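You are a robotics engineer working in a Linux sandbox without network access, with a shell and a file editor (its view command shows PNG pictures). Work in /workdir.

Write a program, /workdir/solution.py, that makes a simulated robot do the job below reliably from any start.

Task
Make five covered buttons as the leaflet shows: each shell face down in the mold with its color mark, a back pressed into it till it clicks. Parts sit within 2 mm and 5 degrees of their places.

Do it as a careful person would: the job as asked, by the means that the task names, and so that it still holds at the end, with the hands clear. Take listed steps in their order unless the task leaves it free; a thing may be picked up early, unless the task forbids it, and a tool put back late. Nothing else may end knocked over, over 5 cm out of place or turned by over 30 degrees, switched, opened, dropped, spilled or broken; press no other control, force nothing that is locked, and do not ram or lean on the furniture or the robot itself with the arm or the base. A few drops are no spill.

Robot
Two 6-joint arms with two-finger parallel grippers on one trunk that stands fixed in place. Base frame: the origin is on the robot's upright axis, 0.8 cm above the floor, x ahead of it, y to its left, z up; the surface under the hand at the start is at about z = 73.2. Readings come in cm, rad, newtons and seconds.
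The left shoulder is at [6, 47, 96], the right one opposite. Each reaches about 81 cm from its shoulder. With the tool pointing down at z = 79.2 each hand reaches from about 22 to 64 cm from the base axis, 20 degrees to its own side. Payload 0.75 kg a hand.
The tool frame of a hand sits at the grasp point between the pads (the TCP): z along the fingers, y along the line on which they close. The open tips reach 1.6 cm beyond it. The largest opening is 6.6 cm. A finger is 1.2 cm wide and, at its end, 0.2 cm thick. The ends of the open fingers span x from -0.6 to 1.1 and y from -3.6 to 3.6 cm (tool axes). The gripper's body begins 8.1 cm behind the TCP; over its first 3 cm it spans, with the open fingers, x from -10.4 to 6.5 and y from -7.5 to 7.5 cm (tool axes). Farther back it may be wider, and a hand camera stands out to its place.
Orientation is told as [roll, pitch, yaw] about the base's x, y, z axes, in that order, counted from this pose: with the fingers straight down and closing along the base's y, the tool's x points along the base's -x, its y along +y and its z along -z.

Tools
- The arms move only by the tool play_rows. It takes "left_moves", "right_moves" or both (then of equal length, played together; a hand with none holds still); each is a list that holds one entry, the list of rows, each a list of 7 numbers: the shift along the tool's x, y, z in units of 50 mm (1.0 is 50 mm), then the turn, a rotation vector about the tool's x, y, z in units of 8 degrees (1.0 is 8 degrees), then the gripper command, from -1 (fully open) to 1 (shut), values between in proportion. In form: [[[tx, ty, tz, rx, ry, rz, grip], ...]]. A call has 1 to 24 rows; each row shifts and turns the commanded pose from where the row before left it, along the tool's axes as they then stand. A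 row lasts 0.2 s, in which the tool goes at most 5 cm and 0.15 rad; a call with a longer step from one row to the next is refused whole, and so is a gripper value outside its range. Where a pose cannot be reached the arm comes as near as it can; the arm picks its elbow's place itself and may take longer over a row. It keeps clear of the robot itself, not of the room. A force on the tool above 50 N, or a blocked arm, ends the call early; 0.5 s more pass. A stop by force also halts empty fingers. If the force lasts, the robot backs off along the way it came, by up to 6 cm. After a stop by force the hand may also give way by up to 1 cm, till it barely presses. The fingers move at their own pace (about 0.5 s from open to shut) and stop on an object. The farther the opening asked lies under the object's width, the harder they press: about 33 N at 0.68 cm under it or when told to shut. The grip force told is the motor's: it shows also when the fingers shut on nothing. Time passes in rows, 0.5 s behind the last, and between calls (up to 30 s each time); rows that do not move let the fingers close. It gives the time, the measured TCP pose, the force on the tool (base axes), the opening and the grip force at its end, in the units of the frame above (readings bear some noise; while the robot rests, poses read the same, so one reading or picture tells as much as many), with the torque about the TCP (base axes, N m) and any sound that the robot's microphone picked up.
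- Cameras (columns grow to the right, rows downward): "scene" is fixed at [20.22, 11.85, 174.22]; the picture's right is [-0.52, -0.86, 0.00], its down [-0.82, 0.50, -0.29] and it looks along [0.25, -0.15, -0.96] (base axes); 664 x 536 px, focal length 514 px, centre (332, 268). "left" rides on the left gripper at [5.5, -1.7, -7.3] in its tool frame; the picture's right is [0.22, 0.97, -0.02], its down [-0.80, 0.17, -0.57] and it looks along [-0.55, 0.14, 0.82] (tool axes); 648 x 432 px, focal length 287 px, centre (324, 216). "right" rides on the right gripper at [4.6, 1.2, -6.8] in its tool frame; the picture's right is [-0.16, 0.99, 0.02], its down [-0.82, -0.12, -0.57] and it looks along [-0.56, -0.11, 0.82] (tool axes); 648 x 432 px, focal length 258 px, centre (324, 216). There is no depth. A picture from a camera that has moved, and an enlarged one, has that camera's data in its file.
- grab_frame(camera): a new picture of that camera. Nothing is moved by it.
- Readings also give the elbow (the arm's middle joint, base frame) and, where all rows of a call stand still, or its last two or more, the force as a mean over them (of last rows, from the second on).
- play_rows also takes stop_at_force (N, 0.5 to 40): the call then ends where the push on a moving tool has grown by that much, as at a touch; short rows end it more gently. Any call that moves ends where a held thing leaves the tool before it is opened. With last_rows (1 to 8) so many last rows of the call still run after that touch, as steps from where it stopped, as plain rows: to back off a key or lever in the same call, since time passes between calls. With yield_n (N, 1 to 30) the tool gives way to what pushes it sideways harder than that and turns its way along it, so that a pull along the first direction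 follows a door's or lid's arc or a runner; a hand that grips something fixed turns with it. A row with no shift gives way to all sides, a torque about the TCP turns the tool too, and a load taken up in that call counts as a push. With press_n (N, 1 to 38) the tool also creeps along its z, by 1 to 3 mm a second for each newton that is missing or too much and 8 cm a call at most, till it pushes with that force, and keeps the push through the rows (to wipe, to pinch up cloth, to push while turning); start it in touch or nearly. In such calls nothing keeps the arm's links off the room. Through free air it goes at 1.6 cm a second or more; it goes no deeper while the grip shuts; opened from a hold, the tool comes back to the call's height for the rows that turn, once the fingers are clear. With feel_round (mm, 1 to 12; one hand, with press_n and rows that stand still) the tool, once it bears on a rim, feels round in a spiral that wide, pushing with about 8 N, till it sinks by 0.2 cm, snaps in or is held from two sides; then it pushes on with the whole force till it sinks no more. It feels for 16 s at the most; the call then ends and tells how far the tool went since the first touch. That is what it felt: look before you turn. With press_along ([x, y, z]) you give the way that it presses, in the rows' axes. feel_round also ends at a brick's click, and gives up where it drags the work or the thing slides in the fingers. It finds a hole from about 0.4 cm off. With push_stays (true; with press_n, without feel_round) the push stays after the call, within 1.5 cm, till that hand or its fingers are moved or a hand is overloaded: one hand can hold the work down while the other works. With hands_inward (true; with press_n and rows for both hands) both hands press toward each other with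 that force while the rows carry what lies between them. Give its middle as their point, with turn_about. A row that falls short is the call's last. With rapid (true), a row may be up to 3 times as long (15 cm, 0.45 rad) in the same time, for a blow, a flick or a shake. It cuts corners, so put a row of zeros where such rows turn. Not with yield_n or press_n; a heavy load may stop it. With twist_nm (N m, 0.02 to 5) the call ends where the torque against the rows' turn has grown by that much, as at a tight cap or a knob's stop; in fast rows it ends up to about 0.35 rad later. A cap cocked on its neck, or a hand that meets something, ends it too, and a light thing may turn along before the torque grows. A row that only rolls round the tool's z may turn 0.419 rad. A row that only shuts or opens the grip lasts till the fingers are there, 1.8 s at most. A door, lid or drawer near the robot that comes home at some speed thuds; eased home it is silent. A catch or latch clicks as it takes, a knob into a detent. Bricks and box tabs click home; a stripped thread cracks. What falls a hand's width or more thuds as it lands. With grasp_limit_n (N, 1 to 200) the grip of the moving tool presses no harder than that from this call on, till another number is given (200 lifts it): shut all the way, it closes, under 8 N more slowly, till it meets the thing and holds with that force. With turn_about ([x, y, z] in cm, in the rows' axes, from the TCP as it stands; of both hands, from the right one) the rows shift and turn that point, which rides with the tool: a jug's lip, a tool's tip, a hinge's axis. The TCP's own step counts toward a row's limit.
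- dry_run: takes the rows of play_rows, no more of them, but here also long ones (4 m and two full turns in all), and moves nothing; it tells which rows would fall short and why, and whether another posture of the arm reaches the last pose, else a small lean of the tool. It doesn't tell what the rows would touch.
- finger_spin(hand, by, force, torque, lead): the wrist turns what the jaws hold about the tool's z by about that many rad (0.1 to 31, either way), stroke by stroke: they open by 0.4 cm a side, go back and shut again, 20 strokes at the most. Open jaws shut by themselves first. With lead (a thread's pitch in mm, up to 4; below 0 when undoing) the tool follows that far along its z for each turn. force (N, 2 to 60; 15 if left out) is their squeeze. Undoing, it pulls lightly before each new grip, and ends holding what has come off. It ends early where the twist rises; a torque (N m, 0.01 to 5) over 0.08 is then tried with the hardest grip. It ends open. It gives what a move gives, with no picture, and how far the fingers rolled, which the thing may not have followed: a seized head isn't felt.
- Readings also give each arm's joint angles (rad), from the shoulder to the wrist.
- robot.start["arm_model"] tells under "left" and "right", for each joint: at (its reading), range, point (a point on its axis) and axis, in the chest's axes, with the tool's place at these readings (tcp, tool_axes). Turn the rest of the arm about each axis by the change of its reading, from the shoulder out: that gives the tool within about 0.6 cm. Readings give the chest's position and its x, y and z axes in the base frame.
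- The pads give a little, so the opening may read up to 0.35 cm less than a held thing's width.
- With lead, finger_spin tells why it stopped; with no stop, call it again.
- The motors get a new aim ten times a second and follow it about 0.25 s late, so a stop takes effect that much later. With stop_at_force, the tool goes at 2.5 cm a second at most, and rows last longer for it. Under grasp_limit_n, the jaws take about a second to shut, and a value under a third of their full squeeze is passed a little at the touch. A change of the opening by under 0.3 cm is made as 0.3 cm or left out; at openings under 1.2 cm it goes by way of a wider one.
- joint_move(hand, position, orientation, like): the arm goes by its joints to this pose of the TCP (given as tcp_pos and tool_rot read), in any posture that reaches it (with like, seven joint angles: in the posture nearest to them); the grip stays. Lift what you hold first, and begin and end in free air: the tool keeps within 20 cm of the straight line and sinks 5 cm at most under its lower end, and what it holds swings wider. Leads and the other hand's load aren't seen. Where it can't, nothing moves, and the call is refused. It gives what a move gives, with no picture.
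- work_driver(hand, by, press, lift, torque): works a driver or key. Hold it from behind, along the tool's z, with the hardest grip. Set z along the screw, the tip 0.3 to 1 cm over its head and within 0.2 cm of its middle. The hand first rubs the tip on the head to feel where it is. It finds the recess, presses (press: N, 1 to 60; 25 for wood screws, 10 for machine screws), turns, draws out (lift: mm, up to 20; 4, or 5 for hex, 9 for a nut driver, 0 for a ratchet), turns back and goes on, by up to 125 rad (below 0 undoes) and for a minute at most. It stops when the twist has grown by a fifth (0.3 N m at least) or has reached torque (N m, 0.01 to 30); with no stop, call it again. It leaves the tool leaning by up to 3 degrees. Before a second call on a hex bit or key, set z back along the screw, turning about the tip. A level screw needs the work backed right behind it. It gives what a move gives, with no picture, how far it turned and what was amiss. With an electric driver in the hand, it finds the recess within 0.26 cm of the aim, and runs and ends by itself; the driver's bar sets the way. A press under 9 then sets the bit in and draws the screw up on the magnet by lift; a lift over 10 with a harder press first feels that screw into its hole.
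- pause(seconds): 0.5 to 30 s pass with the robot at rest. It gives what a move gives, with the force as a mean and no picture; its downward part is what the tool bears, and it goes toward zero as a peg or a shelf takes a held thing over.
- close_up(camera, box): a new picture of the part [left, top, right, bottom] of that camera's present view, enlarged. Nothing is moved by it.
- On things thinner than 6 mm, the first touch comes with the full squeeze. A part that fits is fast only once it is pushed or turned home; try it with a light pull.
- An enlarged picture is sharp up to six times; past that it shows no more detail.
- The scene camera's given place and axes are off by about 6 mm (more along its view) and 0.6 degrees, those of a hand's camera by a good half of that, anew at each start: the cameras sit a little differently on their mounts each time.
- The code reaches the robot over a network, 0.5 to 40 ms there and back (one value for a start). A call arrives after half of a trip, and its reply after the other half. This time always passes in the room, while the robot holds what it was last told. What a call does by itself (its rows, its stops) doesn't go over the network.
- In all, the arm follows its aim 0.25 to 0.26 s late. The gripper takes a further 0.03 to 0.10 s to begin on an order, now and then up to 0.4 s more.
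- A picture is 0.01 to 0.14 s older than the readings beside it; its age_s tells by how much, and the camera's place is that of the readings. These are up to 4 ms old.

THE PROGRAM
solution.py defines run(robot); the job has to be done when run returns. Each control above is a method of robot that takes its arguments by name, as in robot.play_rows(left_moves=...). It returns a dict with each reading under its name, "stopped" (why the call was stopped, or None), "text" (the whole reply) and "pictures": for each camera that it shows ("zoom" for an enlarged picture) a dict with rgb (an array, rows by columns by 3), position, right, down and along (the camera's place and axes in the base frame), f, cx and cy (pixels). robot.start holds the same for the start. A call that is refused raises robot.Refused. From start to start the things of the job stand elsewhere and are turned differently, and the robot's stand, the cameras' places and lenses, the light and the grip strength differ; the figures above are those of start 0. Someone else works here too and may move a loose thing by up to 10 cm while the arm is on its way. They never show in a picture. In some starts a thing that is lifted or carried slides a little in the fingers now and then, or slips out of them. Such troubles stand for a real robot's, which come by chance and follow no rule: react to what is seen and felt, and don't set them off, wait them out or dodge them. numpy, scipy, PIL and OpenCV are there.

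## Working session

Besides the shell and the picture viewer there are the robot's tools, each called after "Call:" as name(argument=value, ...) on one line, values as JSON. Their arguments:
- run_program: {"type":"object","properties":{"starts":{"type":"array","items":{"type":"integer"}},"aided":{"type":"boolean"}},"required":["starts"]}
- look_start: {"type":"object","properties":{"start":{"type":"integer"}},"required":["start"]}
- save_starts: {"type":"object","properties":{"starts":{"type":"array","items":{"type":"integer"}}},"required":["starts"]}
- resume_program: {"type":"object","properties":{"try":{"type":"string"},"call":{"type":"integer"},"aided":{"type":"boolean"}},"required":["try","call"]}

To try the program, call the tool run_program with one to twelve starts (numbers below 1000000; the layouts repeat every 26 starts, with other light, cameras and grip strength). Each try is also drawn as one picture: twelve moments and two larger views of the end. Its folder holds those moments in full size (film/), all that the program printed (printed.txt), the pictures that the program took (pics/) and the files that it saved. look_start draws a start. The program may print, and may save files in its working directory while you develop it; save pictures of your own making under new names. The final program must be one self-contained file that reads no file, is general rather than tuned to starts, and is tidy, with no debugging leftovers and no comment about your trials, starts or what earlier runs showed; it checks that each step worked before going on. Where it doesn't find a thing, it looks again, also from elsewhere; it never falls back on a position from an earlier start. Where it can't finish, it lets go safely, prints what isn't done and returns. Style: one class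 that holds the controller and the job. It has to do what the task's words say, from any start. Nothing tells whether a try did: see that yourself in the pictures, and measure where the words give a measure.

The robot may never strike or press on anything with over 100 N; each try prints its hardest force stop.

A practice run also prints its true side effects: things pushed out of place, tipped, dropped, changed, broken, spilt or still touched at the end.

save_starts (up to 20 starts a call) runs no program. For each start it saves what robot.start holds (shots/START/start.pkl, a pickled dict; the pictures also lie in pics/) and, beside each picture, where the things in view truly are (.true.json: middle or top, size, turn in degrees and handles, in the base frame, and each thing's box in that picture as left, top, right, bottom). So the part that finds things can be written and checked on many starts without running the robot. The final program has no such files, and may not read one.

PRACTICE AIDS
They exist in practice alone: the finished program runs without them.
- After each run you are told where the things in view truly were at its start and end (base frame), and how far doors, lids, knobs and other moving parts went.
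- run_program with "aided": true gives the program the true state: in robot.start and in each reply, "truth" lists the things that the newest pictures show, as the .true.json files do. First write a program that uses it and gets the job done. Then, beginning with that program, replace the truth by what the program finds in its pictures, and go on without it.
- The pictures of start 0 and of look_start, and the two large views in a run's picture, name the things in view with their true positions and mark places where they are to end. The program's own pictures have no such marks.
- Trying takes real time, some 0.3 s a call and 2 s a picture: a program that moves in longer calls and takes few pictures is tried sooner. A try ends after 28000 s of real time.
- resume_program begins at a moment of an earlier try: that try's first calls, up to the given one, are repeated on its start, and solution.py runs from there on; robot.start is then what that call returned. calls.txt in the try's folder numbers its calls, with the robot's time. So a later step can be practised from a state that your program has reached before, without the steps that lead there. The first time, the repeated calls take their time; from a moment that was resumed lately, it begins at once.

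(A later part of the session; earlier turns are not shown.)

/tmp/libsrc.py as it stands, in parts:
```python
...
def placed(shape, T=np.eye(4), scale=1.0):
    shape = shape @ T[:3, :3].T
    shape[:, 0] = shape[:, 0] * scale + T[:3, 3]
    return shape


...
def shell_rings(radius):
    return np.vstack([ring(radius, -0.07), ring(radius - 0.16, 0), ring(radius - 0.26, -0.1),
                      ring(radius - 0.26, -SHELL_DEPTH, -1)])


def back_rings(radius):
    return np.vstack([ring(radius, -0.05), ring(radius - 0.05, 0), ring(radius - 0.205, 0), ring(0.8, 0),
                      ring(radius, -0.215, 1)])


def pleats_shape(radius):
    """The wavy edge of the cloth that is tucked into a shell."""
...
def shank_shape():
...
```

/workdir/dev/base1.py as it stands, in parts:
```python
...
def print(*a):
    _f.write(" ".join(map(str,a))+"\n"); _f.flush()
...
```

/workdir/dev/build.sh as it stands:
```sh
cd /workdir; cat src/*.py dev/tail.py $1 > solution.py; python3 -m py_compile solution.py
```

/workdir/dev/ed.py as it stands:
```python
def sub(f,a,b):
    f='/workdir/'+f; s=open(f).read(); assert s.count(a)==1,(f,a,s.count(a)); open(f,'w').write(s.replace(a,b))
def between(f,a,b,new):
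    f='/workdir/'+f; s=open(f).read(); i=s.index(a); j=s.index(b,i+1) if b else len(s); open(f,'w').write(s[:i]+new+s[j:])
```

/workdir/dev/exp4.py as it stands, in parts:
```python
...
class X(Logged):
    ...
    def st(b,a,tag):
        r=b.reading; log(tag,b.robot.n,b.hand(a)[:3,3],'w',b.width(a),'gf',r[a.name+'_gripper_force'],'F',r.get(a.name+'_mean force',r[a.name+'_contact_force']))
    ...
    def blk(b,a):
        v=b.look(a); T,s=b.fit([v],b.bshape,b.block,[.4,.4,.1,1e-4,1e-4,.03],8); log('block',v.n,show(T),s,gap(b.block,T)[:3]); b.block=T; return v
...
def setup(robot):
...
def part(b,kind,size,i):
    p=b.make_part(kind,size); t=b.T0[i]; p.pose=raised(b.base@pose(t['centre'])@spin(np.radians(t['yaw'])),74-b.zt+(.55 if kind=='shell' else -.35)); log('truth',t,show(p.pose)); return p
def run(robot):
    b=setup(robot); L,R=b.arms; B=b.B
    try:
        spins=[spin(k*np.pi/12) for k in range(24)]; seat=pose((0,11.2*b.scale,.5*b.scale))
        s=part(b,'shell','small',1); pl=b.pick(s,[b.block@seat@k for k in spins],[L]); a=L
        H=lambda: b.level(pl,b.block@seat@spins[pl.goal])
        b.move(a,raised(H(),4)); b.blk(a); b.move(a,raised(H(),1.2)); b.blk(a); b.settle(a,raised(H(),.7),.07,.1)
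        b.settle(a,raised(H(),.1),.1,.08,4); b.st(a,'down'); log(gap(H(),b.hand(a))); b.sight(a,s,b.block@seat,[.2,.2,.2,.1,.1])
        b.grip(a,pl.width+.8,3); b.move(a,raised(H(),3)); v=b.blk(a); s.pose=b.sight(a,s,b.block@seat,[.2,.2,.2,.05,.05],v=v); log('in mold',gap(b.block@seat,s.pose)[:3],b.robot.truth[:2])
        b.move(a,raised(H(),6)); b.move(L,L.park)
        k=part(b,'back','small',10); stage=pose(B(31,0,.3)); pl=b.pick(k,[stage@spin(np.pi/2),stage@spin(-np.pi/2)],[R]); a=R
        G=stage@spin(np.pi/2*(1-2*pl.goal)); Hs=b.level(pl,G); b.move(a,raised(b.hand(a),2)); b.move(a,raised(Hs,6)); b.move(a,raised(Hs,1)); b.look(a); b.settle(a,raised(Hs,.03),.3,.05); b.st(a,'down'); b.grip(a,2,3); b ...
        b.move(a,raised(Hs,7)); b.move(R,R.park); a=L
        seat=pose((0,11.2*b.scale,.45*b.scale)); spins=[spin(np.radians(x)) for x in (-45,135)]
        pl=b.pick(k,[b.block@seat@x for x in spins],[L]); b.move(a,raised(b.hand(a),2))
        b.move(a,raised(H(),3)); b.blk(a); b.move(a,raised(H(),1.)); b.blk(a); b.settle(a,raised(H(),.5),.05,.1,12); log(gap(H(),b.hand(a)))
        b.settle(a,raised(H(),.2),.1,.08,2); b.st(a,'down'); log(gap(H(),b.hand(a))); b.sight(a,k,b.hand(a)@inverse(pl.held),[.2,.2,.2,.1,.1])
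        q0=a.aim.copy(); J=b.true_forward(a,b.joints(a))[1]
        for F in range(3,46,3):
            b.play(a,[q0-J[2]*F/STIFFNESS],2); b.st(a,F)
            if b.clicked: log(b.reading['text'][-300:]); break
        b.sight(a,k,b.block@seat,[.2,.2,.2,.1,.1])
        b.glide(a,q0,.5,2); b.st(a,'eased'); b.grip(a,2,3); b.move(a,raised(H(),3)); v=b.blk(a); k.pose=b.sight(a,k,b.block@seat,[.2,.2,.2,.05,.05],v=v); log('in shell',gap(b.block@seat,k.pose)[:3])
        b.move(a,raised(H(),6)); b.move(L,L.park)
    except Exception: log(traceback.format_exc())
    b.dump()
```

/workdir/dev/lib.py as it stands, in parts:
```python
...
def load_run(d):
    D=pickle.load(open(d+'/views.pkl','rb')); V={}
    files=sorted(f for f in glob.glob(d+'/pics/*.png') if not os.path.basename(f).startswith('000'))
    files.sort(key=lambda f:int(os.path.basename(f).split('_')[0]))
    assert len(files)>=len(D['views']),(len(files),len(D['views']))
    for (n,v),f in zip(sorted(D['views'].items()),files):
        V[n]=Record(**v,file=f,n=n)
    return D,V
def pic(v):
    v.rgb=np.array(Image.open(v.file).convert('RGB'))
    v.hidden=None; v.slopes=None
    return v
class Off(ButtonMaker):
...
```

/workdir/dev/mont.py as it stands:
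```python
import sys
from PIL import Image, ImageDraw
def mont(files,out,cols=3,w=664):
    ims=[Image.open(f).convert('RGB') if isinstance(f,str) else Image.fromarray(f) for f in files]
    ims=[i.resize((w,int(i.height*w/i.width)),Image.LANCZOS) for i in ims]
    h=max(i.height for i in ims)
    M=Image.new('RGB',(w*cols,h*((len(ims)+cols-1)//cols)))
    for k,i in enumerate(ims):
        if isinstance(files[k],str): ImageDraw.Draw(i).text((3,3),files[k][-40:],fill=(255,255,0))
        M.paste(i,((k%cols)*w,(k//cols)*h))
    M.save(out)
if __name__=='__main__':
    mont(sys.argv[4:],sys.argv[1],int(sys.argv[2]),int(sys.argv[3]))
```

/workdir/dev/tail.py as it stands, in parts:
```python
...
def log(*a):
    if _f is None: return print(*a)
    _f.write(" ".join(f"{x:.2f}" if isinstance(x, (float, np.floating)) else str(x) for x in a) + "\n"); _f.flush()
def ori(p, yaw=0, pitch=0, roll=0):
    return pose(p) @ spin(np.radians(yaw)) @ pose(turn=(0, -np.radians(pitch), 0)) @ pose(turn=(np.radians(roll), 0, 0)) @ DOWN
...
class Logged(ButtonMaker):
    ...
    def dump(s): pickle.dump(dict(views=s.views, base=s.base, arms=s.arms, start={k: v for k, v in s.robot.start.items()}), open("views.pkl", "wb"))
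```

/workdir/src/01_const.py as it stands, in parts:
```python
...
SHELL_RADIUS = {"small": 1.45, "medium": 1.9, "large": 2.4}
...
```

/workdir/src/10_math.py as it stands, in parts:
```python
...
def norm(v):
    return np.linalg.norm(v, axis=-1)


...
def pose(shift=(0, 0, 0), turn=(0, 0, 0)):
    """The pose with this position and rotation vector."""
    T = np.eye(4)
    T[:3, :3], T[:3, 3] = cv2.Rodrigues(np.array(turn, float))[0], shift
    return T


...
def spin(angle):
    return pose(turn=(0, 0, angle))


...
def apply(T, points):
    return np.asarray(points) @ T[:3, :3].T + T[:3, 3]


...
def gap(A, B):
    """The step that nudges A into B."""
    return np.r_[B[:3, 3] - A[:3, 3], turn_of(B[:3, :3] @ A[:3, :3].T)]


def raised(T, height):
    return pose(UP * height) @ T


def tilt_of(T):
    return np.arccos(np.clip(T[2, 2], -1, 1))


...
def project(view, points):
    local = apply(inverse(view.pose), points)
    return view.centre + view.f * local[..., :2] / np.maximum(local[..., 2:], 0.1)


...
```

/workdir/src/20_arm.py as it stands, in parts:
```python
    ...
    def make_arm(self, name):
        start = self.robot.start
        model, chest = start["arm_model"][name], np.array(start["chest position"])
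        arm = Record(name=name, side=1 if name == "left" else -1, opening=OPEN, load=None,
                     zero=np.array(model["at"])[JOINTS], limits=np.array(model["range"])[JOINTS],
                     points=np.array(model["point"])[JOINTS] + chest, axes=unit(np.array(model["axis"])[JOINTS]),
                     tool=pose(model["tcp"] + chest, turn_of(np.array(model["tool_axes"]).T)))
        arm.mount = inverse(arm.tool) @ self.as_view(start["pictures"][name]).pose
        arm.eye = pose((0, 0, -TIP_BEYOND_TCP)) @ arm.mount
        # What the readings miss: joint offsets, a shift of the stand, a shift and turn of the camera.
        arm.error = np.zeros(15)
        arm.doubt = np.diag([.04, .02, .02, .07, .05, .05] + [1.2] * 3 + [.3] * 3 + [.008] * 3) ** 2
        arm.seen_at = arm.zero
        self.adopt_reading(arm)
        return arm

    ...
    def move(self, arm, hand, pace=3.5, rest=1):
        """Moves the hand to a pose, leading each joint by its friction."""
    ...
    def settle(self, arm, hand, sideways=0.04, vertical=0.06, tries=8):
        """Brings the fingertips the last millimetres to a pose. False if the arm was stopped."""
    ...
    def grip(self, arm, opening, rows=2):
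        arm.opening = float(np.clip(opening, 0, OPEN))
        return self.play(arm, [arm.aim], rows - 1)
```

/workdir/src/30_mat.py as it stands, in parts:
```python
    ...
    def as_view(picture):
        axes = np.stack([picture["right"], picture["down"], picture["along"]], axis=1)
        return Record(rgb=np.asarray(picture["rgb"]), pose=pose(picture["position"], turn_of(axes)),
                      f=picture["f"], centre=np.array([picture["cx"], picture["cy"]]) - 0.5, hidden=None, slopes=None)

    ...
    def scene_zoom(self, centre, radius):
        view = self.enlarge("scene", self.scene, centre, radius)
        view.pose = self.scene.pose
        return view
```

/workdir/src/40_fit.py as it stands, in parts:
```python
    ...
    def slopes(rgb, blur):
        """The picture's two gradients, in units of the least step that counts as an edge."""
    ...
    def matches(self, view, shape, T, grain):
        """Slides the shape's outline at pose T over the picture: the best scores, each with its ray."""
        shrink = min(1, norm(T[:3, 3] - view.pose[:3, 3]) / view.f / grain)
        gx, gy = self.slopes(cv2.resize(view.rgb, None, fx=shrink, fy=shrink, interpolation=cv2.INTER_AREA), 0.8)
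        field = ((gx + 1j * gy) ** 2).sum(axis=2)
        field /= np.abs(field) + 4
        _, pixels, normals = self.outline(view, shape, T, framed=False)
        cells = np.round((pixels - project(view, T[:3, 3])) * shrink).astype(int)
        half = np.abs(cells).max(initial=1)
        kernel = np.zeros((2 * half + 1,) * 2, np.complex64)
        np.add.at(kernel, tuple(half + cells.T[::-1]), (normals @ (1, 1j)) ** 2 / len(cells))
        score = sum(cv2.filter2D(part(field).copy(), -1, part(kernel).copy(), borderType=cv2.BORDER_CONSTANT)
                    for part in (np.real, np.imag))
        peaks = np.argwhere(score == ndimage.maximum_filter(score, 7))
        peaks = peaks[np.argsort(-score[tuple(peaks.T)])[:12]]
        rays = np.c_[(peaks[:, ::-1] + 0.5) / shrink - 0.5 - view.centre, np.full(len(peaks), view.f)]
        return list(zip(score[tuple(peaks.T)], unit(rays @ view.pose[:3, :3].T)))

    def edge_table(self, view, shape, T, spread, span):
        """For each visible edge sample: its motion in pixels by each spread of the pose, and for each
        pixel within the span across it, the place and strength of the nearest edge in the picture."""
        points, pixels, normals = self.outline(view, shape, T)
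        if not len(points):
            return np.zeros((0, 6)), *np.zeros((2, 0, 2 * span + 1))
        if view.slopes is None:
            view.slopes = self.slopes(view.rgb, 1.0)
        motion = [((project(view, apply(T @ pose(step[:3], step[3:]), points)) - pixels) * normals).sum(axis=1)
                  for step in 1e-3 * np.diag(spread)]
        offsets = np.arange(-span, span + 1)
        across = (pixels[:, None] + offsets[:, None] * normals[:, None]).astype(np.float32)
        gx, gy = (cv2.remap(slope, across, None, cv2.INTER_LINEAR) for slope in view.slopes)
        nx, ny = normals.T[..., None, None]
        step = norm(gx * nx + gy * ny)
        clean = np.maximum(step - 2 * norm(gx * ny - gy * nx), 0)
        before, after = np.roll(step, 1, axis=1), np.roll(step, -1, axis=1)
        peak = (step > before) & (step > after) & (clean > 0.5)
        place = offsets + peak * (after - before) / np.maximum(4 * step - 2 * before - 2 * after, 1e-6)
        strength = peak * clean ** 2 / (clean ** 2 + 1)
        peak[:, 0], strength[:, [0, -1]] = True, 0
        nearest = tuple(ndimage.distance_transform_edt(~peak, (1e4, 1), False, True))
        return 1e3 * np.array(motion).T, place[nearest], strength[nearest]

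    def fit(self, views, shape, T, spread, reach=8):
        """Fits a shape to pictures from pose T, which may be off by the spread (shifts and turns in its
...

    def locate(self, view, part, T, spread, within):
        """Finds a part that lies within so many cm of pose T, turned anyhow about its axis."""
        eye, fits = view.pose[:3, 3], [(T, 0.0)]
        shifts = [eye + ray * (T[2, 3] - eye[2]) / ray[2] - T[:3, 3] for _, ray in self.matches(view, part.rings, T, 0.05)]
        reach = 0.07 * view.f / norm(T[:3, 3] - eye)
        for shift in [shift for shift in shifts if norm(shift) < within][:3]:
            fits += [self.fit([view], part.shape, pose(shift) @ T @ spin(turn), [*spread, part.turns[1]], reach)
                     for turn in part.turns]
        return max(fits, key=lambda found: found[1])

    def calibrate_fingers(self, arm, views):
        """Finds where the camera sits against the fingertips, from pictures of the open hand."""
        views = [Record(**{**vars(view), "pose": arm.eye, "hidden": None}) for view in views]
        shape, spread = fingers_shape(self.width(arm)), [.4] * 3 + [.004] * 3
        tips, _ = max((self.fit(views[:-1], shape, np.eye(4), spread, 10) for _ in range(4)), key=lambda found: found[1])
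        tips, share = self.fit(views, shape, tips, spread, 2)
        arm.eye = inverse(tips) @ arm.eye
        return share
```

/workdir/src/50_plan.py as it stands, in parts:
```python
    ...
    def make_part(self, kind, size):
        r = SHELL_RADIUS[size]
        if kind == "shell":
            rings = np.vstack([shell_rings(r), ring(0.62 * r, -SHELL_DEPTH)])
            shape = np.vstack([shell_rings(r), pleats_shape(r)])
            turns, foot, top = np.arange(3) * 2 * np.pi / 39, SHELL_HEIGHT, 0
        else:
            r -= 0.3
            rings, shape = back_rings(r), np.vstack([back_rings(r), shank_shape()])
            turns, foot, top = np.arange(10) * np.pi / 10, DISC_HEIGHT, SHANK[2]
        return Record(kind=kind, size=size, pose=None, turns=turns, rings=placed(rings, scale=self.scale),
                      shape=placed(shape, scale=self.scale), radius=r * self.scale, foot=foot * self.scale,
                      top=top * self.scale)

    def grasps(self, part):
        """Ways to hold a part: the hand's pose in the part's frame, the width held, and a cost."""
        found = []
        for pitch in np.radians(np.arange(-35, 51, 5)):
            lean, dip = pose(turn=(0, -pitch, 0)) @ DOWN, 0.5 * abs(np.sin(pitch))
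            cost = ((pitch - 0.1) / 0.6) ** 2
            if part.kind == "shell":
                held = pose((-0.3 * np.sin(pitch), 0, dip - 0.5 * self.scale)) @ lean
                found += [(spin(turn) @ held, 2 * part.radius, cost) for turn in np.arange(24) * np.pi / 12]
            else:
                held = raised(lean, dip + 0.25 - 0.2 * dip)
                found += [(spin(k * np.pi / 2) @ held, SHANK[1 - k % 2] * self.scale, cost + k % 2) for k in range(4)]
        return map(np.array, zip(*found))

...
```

View /workdir/v/a.png

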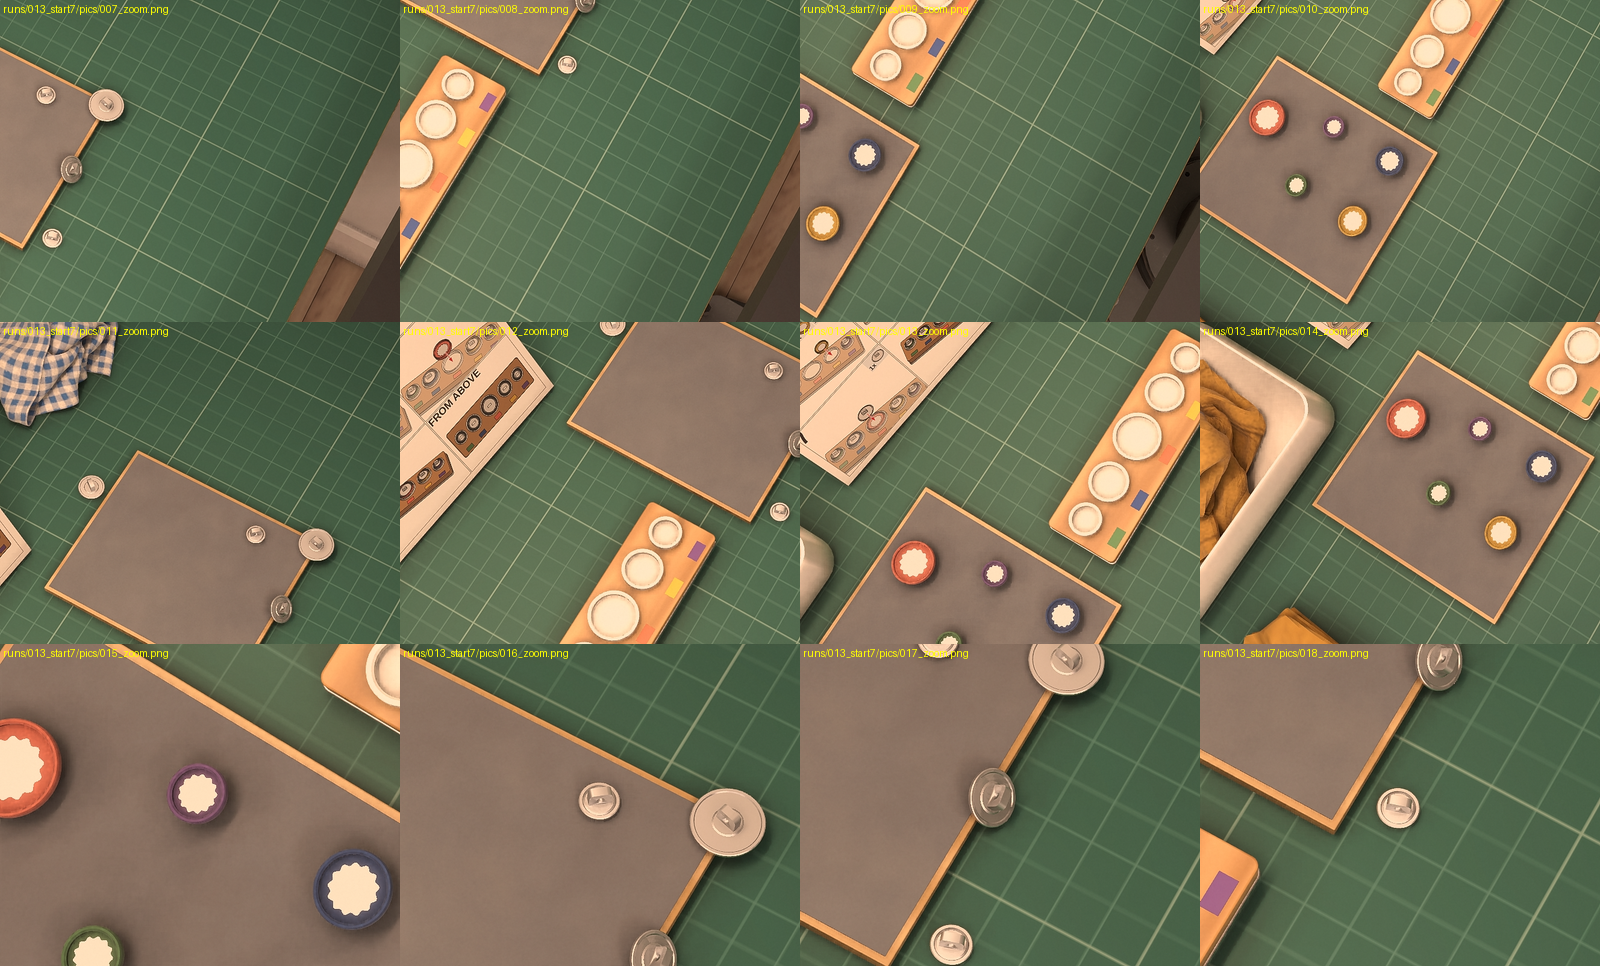

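```bash
cd /workdir && python3 - <<'E'
import sys; sys.path.insert(0,'dev')
from ed import *
between('src/40_fit.py','        shrink = min(1','        _, pixels, normals','''        shrink = min(1, round(norm(T[:3, 3] - view.pose[:3, 3]) / view.f / grain, 1) + 0.05)
        if shrink not in view.fields:
            gx, gy = self.slopes(cv2.resize(view.rgb, None, fx=shrink, fy=shrink, interpolation=cv2.INTER_AREA), 0.8)
            field = ((gx + 1j * gy) ** 2).sum(axis=2)
            view.fields[shrink] = field / (np.abs(field) + 4)
        field = view.fields[shrink]
''')
sub('src/30_mat.py','hidden=None, slopes=None)','\n                      hidden=None, slopes=None, fields={})')
sub('src/30_mat.py','- 0.5, \n','- 0.5,\n')
sub('src/30_mat.py','''        view.pose = self.scene.pose
''','''        view.pose, view.aim = self.scene.pose, centre
''')
sub('dev/lib.py','v.slopes=None','v.slopes=None; v.fields={}')
between('src/40_fit.py','        rays = np.c_[(peaks','    def edge_table','''        rays = np.c_[(peaks[:, ::-1] + 0.5) / shrink - 0.5 - view.centre, np.full(len(peaks), view.f)] @ view.pose[:3, :3].T
        eye = view.pose[:3, 3] - T[:3, 3]
        return [(pose(eye - ray * eye[2] / ray[2]) @ T, score[tuple(peak)]) for ray, peak in zip(rays, peaks)]

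''')
sub('src/40_fit.py','the best scores, each with its ray.','the best level shifts of T, with scores.')
between('src/40_fit.py','        eye, fits = view.pose','    def calibrate_fingers','''        guesses = [guess for guess, _ in self.matches(view, part.rings, T, 0.05) if apart(guess, T) < within]
        reach = 1 + 0.06 * view.f / norm(T[:3, 3] - view.pose[:3, 3])
        return best_of([(T, 0.0)] + [self.fit([view], part.shape, guess @ spin(turn), [*spread, part.turns[1]], reach)
                                     for guess in guesses[:tries] for turn in part.turns])

''')
sub('src/40_fit.py','spread, within):','spread, within, tries=3):')
sub('src/40_fit.py','max((self.fit(views[:-1], shape, np.eye(4), spread, 10) for _ in range(4)), key=lambda found: found[1])','best_of(self.fit(views[:-1], shape, np.eye(4), spread, 10) for _ in range(4))')
sub('src/10_math.py','def raised(','''def apart(A, B):
    """The level distance between two poses."""
    return norm(A[:2, 3] - B[:2, 3])


def best_of(scored):
    return max(scored, key=lambda entry: entry[1])


def raised(''')
sub('src/50_plan.py','''            shape = np.vstack([shell_rings(r), pleats_shape(r)])
''','''            body, detail = shell_rings(r), pleats_shape(r)
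''')
sub('src/50_plan.py','rings, shape = back_rings(r), np.vstack([back_rings(r), shank_shape()])','rings, body, detail = back_rings(r), back_rings(r), shank_shape()')
between('src/50_plan.py','        return Record(kind','    def grasps','''        rings, shape, detail = (placed(edges, scale=self.scale) for edges in (rings, np.vstack([body, detail]), detail))
        return Record(kind=kind, size=size, pose=None, turns=turns, rings=rings, shape=shape, detail=detail,
                      radius=r * self.scale, foot=foot * self.scale, top=top * self.scale)

''')
E
cat > dev/t3.py <<'E'
from lib import *
for d in sorted(glob.glob('/workdir/runs/013*')):
    D,V=load_run(d); S=[pic(v) for v in V.values() if v.arm=='scene']; tiles=S[1:9]; T=S[0].truth; zt=T[0]['foot_top_z'][0]
    b=Off(T[0]['size'][0]/28.08); base=D['base']
    for v,(x,y) in zip(tiles,product((38,65),(-36,-12,12,36))): v.aim=apply(base,(x,y,75))
    print(d[-7:],round(b.scale,3))
    for kind,z in (('shell',2.7),('back',1)):
      for size in SHELL_RADIUS:
        p=b.make_part(kind,size); t0=time.time()
        tilts=[np.eye(4)]+([pose(turn=(t*np.cos(a),t*np.sin(a),0)) for t,n in ((.35,6),(.62,10),(.85,14)) for a in np.arange(n)*2*np.pi/n] if kind=='back' else [])
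        C=sorted([(U,s,v) for v in tiles for R in tilts for U,s in b.matches(v,p.rings,pose((*v.aim[:2],z))@R,.1)],key=lambda c:-c[1]); K=[]
        for c in C:
            if all(apart(c[0],k[0])>1.5 for k in K): K.append(c)
            if len(K)>=14: break
        out=[]; t1=time.time(); fp=[]
        for i,(U,s,v) in enumerate(K):
            U,sh=b.locate(v,p,U,[.5,.5,.5,.1,.1],.5,1); de=b.fit([v],p.detail,U,[1e-4]*6,1)[1]
            t=min(T,key=lambda t:norm(apply(base,t['centre'])[:2]-U[:2,3])); dd=norm(apply(base,t['centre'])[:2]-U[:2,3])
            ok=dd<2.2 and ('button '+kind) in t['name'] and abs(t['size'][0]/2-p.radius)<.15
            if ok: out.append(f"#{i} {s:.2f}/{sh:.2f}/{de:.2f} t{np.degrees(tilt_of(U)):.0f}({t['tilt']})")
            else: fp.append((sh*de,f"{s:.2f}/{sh:.2f}/{de:.2f} {t['name'] if dd<2.2 else ''}"))
        print('  ',kind,size[0],*out,'| FP',max(fp)[1],f'{t1-t0:.0f}+{time.time()-t1:.0f}s')
E
cd dev; timeout 570 python3 t3.py
```

```text
start16 1.047
   shell s #0 0.76/0.62/0.83 t2(0) #1 0.75/0.63/0.88 t2(0) | FP 0.56/0.39/0.26 small button back 0+2s
   shell m #0 0.83/0.73/0.80 t5(0) #3 0.75/0.72/0.95 t4(0) | FP 0.61/0.42/0.24 medium button back 0+2s
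   shell l #2 0.75/0.76/0.96 t3(0) | FP 0.73/0.37/0.22  0+2s
   back s | FP 0.95/0.58/0.45  6+2s
   back m | FP 0.92/0.65/0.50  6+1s
   back l | FP 0.88/0.68/0.53  6+1s
start21 0.944
   shell s #0 0.79/0.53/0.72 t2(0) #1 0.76/0.56/0.84 t2(0) | FP 0.42/0.24/0.25  0+3s
   shell m #0 0.88/0.72/0.86 t4(0) #1 0.79/0.68/0.93 t3(0) | FP 0.59/0.32/0.17 button shell 0+2s
   shell l #0 0.84/0.75/0.93 t3(0) | FP 0.72/0.37/0.19 button shell 0+2s
   back s | FP 0.82/0.55/0.64  6+3s
   back m #8 0.75/0.63/0.48 t35(0) #9 0.72/0.55/0.37 t15(0) | FP 0.72/0.39/0.41  6+4s
   back l #5 0.75/0.57/0.12 t20(0) | FP 0.70/0.48/0.20  6+4s
start22 0.979
   shell s | FP 0.54/0.38/0.37 small button back 0+3s
   shell m | FP 0.65/0.40/0.33 medium button back 0+2s
   shell l | FP 0.44/0.46/0.31 mold block 0+2s
   back s | FP 0.97/0.41/0.33  6+2s
   back m | FP 0.99/0.47/0.17  6+1s
   back l | FP 0.98/0.43/0.27  6+1s
start23 1.072
   shell s #0 0.69/0.58/0.92 t6(0) #1 0.68/0.56/0.86 t8(0) | FP 0.43/0.28/0.23  0+2s
   shell m #0 0.79/0.74/0.95 t1(0) #3 0.68/0.63/0.92 t1(0) | FP 0.55/0.29/0.18 button shell 0+2s
   shell l #2 0.74/0.75/0.97 t4(0) | FP 0.73/0.33/0.17 button shell 0+2s
   back s | FP 0.93/0.59/0.46  6+3s
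   back m #3 0.77/0.59/0.33 t53(0) #5 0.72/0.62/0.69 t2(0) | FP 0.93/0.57/0.47  6+3s
   back l #7 0.66/0.56/0.50 t1(0) | FP 0.89/0.55/0.48  7+4s
start24 1.047
   shell s #0 0.76/0.59/0.74 t3(0) #1 0.75/0.63/0.90 t2(0) | FP 0.55/0.44/0.29  0+2s
   shell m #1 0.81/0.75/0.93 t4(0) #3 0.72/0.70/0.98 t4(0) | FP 0.62/0.34/0.20 medium button back 0+2s
   shell l #1 0.82/0.76/0.97 t3(0) | FP 0.67/0.35/0.15 button shell 0+2s
   back s | FP 0.93/0.79/0.54  6+2s
   back m | FP 0.94/0.64/0.46  6+1s
   back l | FP 0.93/0.69/0.53  7+1s
start26 0.994
   shell s #0 0.73/0.59/0.84 t2(0) #1 0.71/0.62/0.89 t2(0) | FP 0.63/0.34/0.22  0+2s
   shell m #2 0.74/0.77/0.97 t1(0) #4 0.70/0.63/0.94 t1(0) | FP 0.54/0.33/0.22 medium button back 0+2s
   shell l #2 0.82/0.78/0.98 t1(0) | FP 0.78/0.36/0.17 button shell 0+2s
   back s | FP 0.81/0.59/0.55  6+4s
   back m #4 0.76/0.63/0.62 t1(0) #5 0.75/0.62/0.59 t21(19) | FP 0.71/0.58/0.58  5+4s
   back l #0 0.86/0.64/0.56 t1(0) | FP 0.81/0.52/0.39  6+3s
_start3 1.004
   shell s #0 0.78/0.67/0.93 t2(0) #1 0.77/0.63/0.90 t8(0) | FP 0.59/0.36/0.22 small button back 0+2s
   shell m #1 0.81/0.81/0.96 t1(0) #3 0.74/0.66/0.96 t1(0) | FP 0.70/0.33/0.21 button shell 0+2s
   shell l #4 0.76/0.77/0.98 t1(0) | FP 0.37/0.27/0.27 medium button back 0+2s
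   back s #4 0.79/0.73/0.42 t37(0) #6 0.78/0.72/0.61 t46(0) | FP 0.75/0.57/0.59  5+5s
   back m #0 0.81/0.60/0.62 t28(0) #13 0.58/0.52/0.53 t38(39) | FP 0.59/0.49/0.46  5+5s
   back l #0 0.81/0.59/0.44 t20(0) | FP 0.53/0.40/0.44 medium button back 6+5s
_start7 0.929
   shell s #0 0.76/0.62/0.82 t3(0) #1 0.73/0.54/0.62 t4(0) | FP 0.60/0.41/0.26 medium button back 0+2s
   shell m #0 0.88/0.70/0.89 t5(0) #2 0.78/0.69/0.95 t3(0) | FP 0.46/0.32/0.26 medium button back 0+2s
   shell l #1 0.84/0.76/0.98 t1(0) | FP 0.40/0.28/0.26 medium button back 0+2s
   back s #10 0.76/0.65/0.62 t42(0) #13 0.72/0.62/0.73 t31(0) | FP 0.83/0.64/0.52  5+5s
   back m #0 0.81/0.64/0.62 t1(0) #10 0.64/0.65/0.65 t44(41) | FP 0.69/0.61/0.56  6+5s
   back l #1 0.77/0.61/0.58 t2(0) | FP 0.57/0.60/0.54  6+5s
```

```bash
cd /workdir/dev && cat > t4.py <<'E'
from lib import *
ims=[]
for d in sorted(glob.glob('/workdir/runs/013*')):
    D,V=load_run(d); S=[pic(v) for v in V.values() if v.arm=='scene']; T=S[0].truth; zt=T[0]['foot_top_z'][0]; base=D['base']
    told=Off.as_view(D['start']['pictures']['scene']).pose; print(d[-7:],gap(base@told,S[0].pose)*[1,1,1,57,57,57])
    for t in T:
        if 'button back' in t['name']:
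            X=apply(base,t['centre'])+[0,0,74-zt]; v=max(S,key=lambda v:v.f*(np.abs(project(v,X)-[332,268])<[270,205]).all()); p=project(v,X); h=int(v.f*3.2/108)
            im=cv2.resize(cv2.getRectSubPix(v.rgb,(2*h,2*h),tuple(p)),(156,156),interpolation=cv2.INTER_CUBIC); cv2.putText(im,f"{d[-2:]} t{t['tilt']}",(2,12),0,.45,(255,255,0)); ims.append(im)
mont(ims,'/workdir/v/a.png',10,156)
E
python3 t4.py
```

```text
start16 [-0.03  0.02  0.01  0.1   0.15 -0.01]
start21 [-0.01  0.   -0.14  0.15 -0.4  -0.  ]
start22 [ 0.01 -0.   -0.35  0.19 -0.59  0.  ]
start23 [ 0.09 -0.    0.22  0.1   0.17  0.  ]
start24 [ 0.   -0.05 -0.01  0.19  0.1  -0.  ]
start26 [ 0.06  0.04 -0.43  0.58  0.27 -0.  ]
_start3 [ 0.04  0.05  1.1  -0.37  0.13 -0.  ]
_start7 [ 0.01  0.    1.98  0.67 -0.12  0.  ]
```

View /workdir/v/a.png

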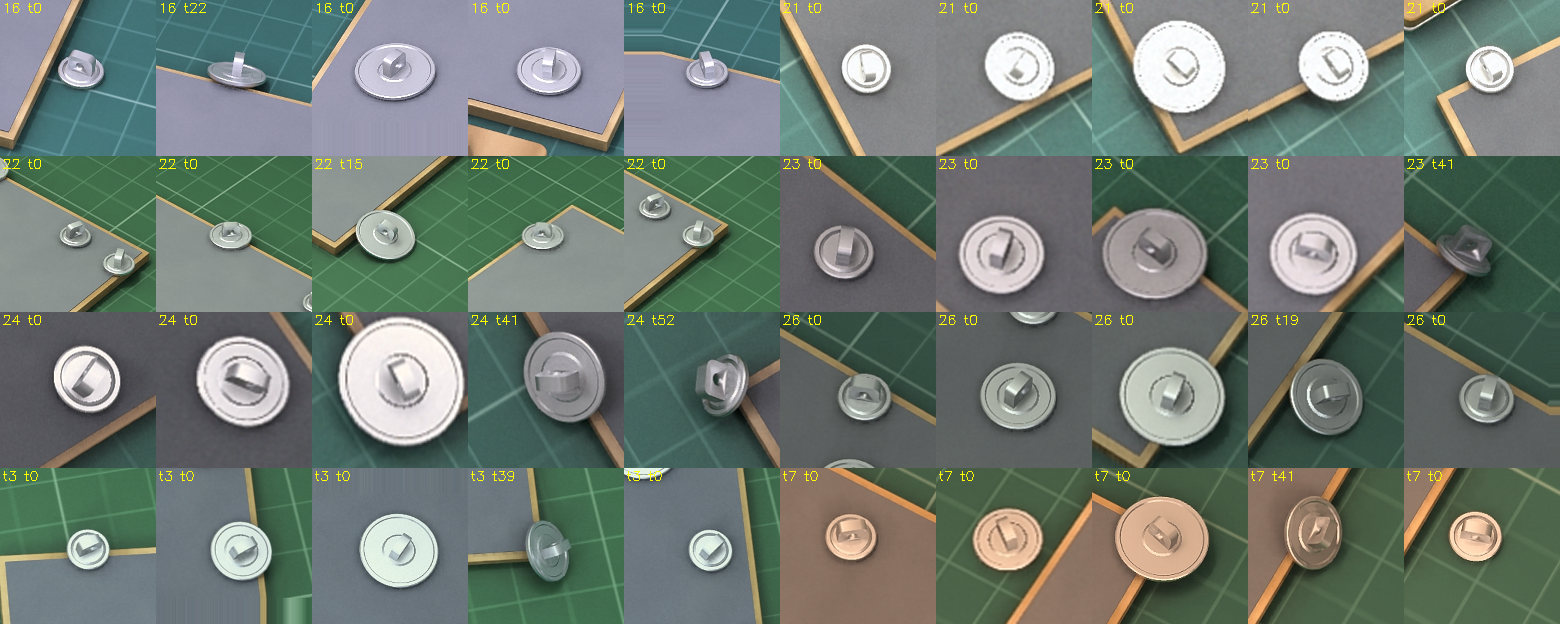

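```bash
cd /workdir && python3 - <<'E'
s=open('dev/exp4.py').read()
s=s[:s.index('def run(')]+'''
def run(robot):
    b=setup(robot); L,R=b.arms; B=b.B; a=L
    try:
        H=lambda: b.block@ori((0,11.2*b.scale,-.3),-30,15)
        b.move(a,raised(H(),6)); b.move(a,raised(H(),3)); b.blk(a); a.opening=4.7; b.move(a,raised(H(),.6)); b.settle(a,H(),.1,.06); b.grip(a,0,3); b.st(a,'shut')
        sh=pose((-8,0,0)); b.move(a,sh@H(),.7); b.st(a,'dragged'); b.block=sh@b.block; b.grip(a,4.7,3); b.move(a,raised(H(),6)); b.blk(a); b.move(L,L.park)
    except Exception: log(traceback.format_exc())
    b.dump()
'''
open('dev/exp6.py','w').write(s)
E
sh dev/build.sh dev/exp6.py
```

```text
(no output)
```

Call:
run_program(starts=[55], aided=true)

```text
start 55: the program ran to its end; ended at 44 s after 37 calls; force stops 0; side effects: none; picture: runs/014_start55/film.png
truly, at the start (base frame, cm): mold block middle [44.3, 3.9, 74.6], turned -82.0 degrees; button shell middle [46.4, 32.6, 75.3], turned -82.0 degrees; button shell middle [39.7, 24.2, 75.3], turned -82.0 degrees; button shell middle [54.3, 29.1, 75.3], turned -82.0 degrees; button shell middle [38.7, 31.6, 75.3], turned -82.0 degrees; button shell middle [47.4, 25.2, 75.3], turned -82.0 degrees; small button back middle [66.2, -17.0, 74.7], turned -67.0 degrees; medium button back middle [49.9, -30.1, 74.7], turned 116.0 degrees; large button back middle [62.2, -25.6, 74.7], turned -38.0 degrees; medium button back middle [41.9, -31.8, 74.5], turned 123.0 degrees; small button back middle [55.9, -28.7, 74.7], turned 131.0 degrees; shell board middle [46.3, 30.9, 73.9], turned -82.0 degrees; backs board middle [53.9, -21.8, 73.6], turned -89.0 degrees
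truly, at the end (base frame, cm): mold block middle [40.8, 4.1, 74.6], turned -69.0 degrees; button shell middle [46.4, 32.6, 75.3], turned -82.0 degrees; button shell middle [39.7, 24.2, 75.3], turned -82.0 degrees; button shell middle [54.3, 29.1, 75.3], turned -82.0 degrees; button shell middle [38.7, 31.6, 75.3], turned -82.0 degrees; button shell middle [47.4, 25.2, 75.3], turned -82.0 degrees; small button back middle [66.2, -17.0, 74.7], turned -67.0 degrees; medium button back middle [49.9, -30.1, 74.7], turned 116.0 degrees; large button back middle [62.2, -25.6, 74.7], turned -38.0 degrees; medium button back middle [41.9, -31.8, 74.5], turned 123.0 degrees; small button back middle [55.9, -28.7, 74.7], turned 131.0 degrees; folded yellow t-shirt middle [41.0, 59.5, 76.2], turned -81.0 degrees; folded yellow t-shirt middle [41.9, 60.0, 74.1], turned -84.0 degrees; shell board middle [46.3, 30.9, 73.9], turned -82.0 degrees; backs board middle [53.9, -21.8, 73.6], turned -89.0 degrees
```

```bash
cd /workdir && grep -v "look.*sure True" runs/014_start55/log.txt | cut -c1-330
```

```text
fingers 0.99 [-0.26 -0.41  0.14 -0.    0.    0.  ]
fingers 0.95 [-0.35  0.13 -0.17  0.    0.   -0.01]
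block 26 [48.16 -7.6   2.92] yaw 0.0 tilt 0.0 0.68 [-0.02  0.13  0.01]
shut 32 [48.19  3.57  2.64] w 3.78 gf 33.00 F [-2.37, 2.98, 2.14]
dragged 33 [41.07  4.53  2.46] w 3.69 gf 30.00 F [9.3, -3.8, -7.5]
block 36 [39.88 -7.42  2.89] yaw -0.1 tilt 0.0 0.07 [-0.28  0.18 -0.03]
```

```bash
cd /workdir && sed -i 's/ori((0,11.2\*b.scale,-.3),-30,15)/ori((0,0,-.3),-90,15)/; s/a.opening=4.7/a.opening=6.6/; s/b.grip(a,4.7,3)/b.grip(a,6.6,3)/; s/(-8,0,0)/(-9,0,0)/' dev/exp6.py && sh dev/build.sh dev/exp6.py
```

```text
(no output)
```

Call:
run_program(starts=[55], aided=true)

```text
start 55: the program ran to its end; ended at 48 s after 40 calls; force stops 0; side effects: none; picture: runs/015_start55/film.png
truly, at the start (base frame, cm): mold block middle [44.3, 3.9, 74.6], turned -82.0 degrees; button shell middle [46.4, 32.6, 75.3], turned -82.0 degrees; button shell middle [39.7, 24.2, 75.3], turned -82.0 degrees; button shell middle [54.3, 29.1, 75.3], turned -82.0 degrees; button shell middle [38.7, 31.6, 75.3], turned -82.0 degrees; button shell middle [47.4, 25.2, 75.3], turned -82.0 degrees; small button back middle [66.2, -17.0, 74.7], turned -67.0 degrees; medium button back middle [49.9, -30.1, 74.7], turned 116.0 degrees; large button back middle [62.2, -25.6, 74.7], turned -38.0 degrees; medium button back middle [41.9, -31.8, 74.5], turned 123.0 degrees; small button back middle [55.9, -28.7, 74.7], turned 131.0 degrees; shell board middle [46.3, 30.9, 73.9], turned -82.0 degrees; backs board middle [53.9, -21.8, 73.6], turned -89.0 degrees
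truly, at the end (base frame, cm): mold block middle [38.6, 4.2, 74.6], turned -82.0 degrees; button shell middle [46.4, 32.6, 75.3], turned -82.0 degrees; button shell middle [39.7, 24.2, 75.3], turned -82.0 degrees; button shell middle [54.3, 29.1, 75.3], turned -82.0 degrees; button shell middle [38.7, 31.6, 75.3], turned -82.0 degrees; button shell middle [47.4, 25.2, 75.3], turned -82.0 degrees; small button back middle [66.2, -17.0, 74.7], turned -67.0 degrees; medium button back middle [49.9, -30.1, 74.7], turned 116.0 degrees; large button back middle [62.2, -25.6, 74.7], turned -38.0 degrees; medium button back middle [41.9, -31.8, 74.5], turned 123.0 degrees; small button back middle [55.9, -28.7, 74.7], turned 131.0 degrees; folded yellow t-shirt middle [41.0, 59.5, 76.2], turned -81.0 degrees; folded yellow t-shirt middle [41.9, 60.0, 74.1], turned -84.0 degrees; shell board middle [46.3, 30.9, 73.9], turned -82.0 degrees; backs board middle [53.9, -21.8, 73.6], turned -89.0 degrees
```

```bash
cd /workdir && grep -v "look.*sure True" runs/015_start55/log.txt | cut -c1-330
```

```text
fingers 0.99 [-0.26 -0.41  0.14 -0.    0.    0.  ]
fingers 0.95 [-0.34  0.13 -0.17  0.    0.   -0.01]
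block 26 [48.14 -7.62  2.91] yaw 0.0 tilt 0.0 0.59 [-0.04  0.11  0.  ]
shut 35 [48.11 -7.7   2.55] w 5.67 gf 32.80 F [2.43, -2.32, -0.73]
dragged 36 [42.9  -5.76  2.52] w 5.70 gf 33.20 F [14.2, -6.0, -6.3]
block 39 [39.22 -8.    2.96] yaw 1.0 tilt 0.0 0.11 [ 0.08 -0.39  0.05]
```

```bash
cd /workdir/dev && python3 - <<'E'
from lib import *
D,V=load_run('/workdir/runs/010_start55')
out=[]
for n,z in ((41,2.3),(28,2.3),(41,2.2),(28,2.2)):
    v=pic(V[n]); Y,X=np.meshgrid(np.arange(15,-3,-.025),np.arange(4,-7,-.025)); p=project(v,np.stack([X+48.15,Y-7.61,0*X+z],-1)); im=cv2.remap(v.rgb,p.astype(np.float32),None,1); im[::40,::4]=0; im[::4,::40]=0; out.append(im)
mont(out[:2],'/workdir/v/a.png',2,720)
E
```

```text
(no output)
```

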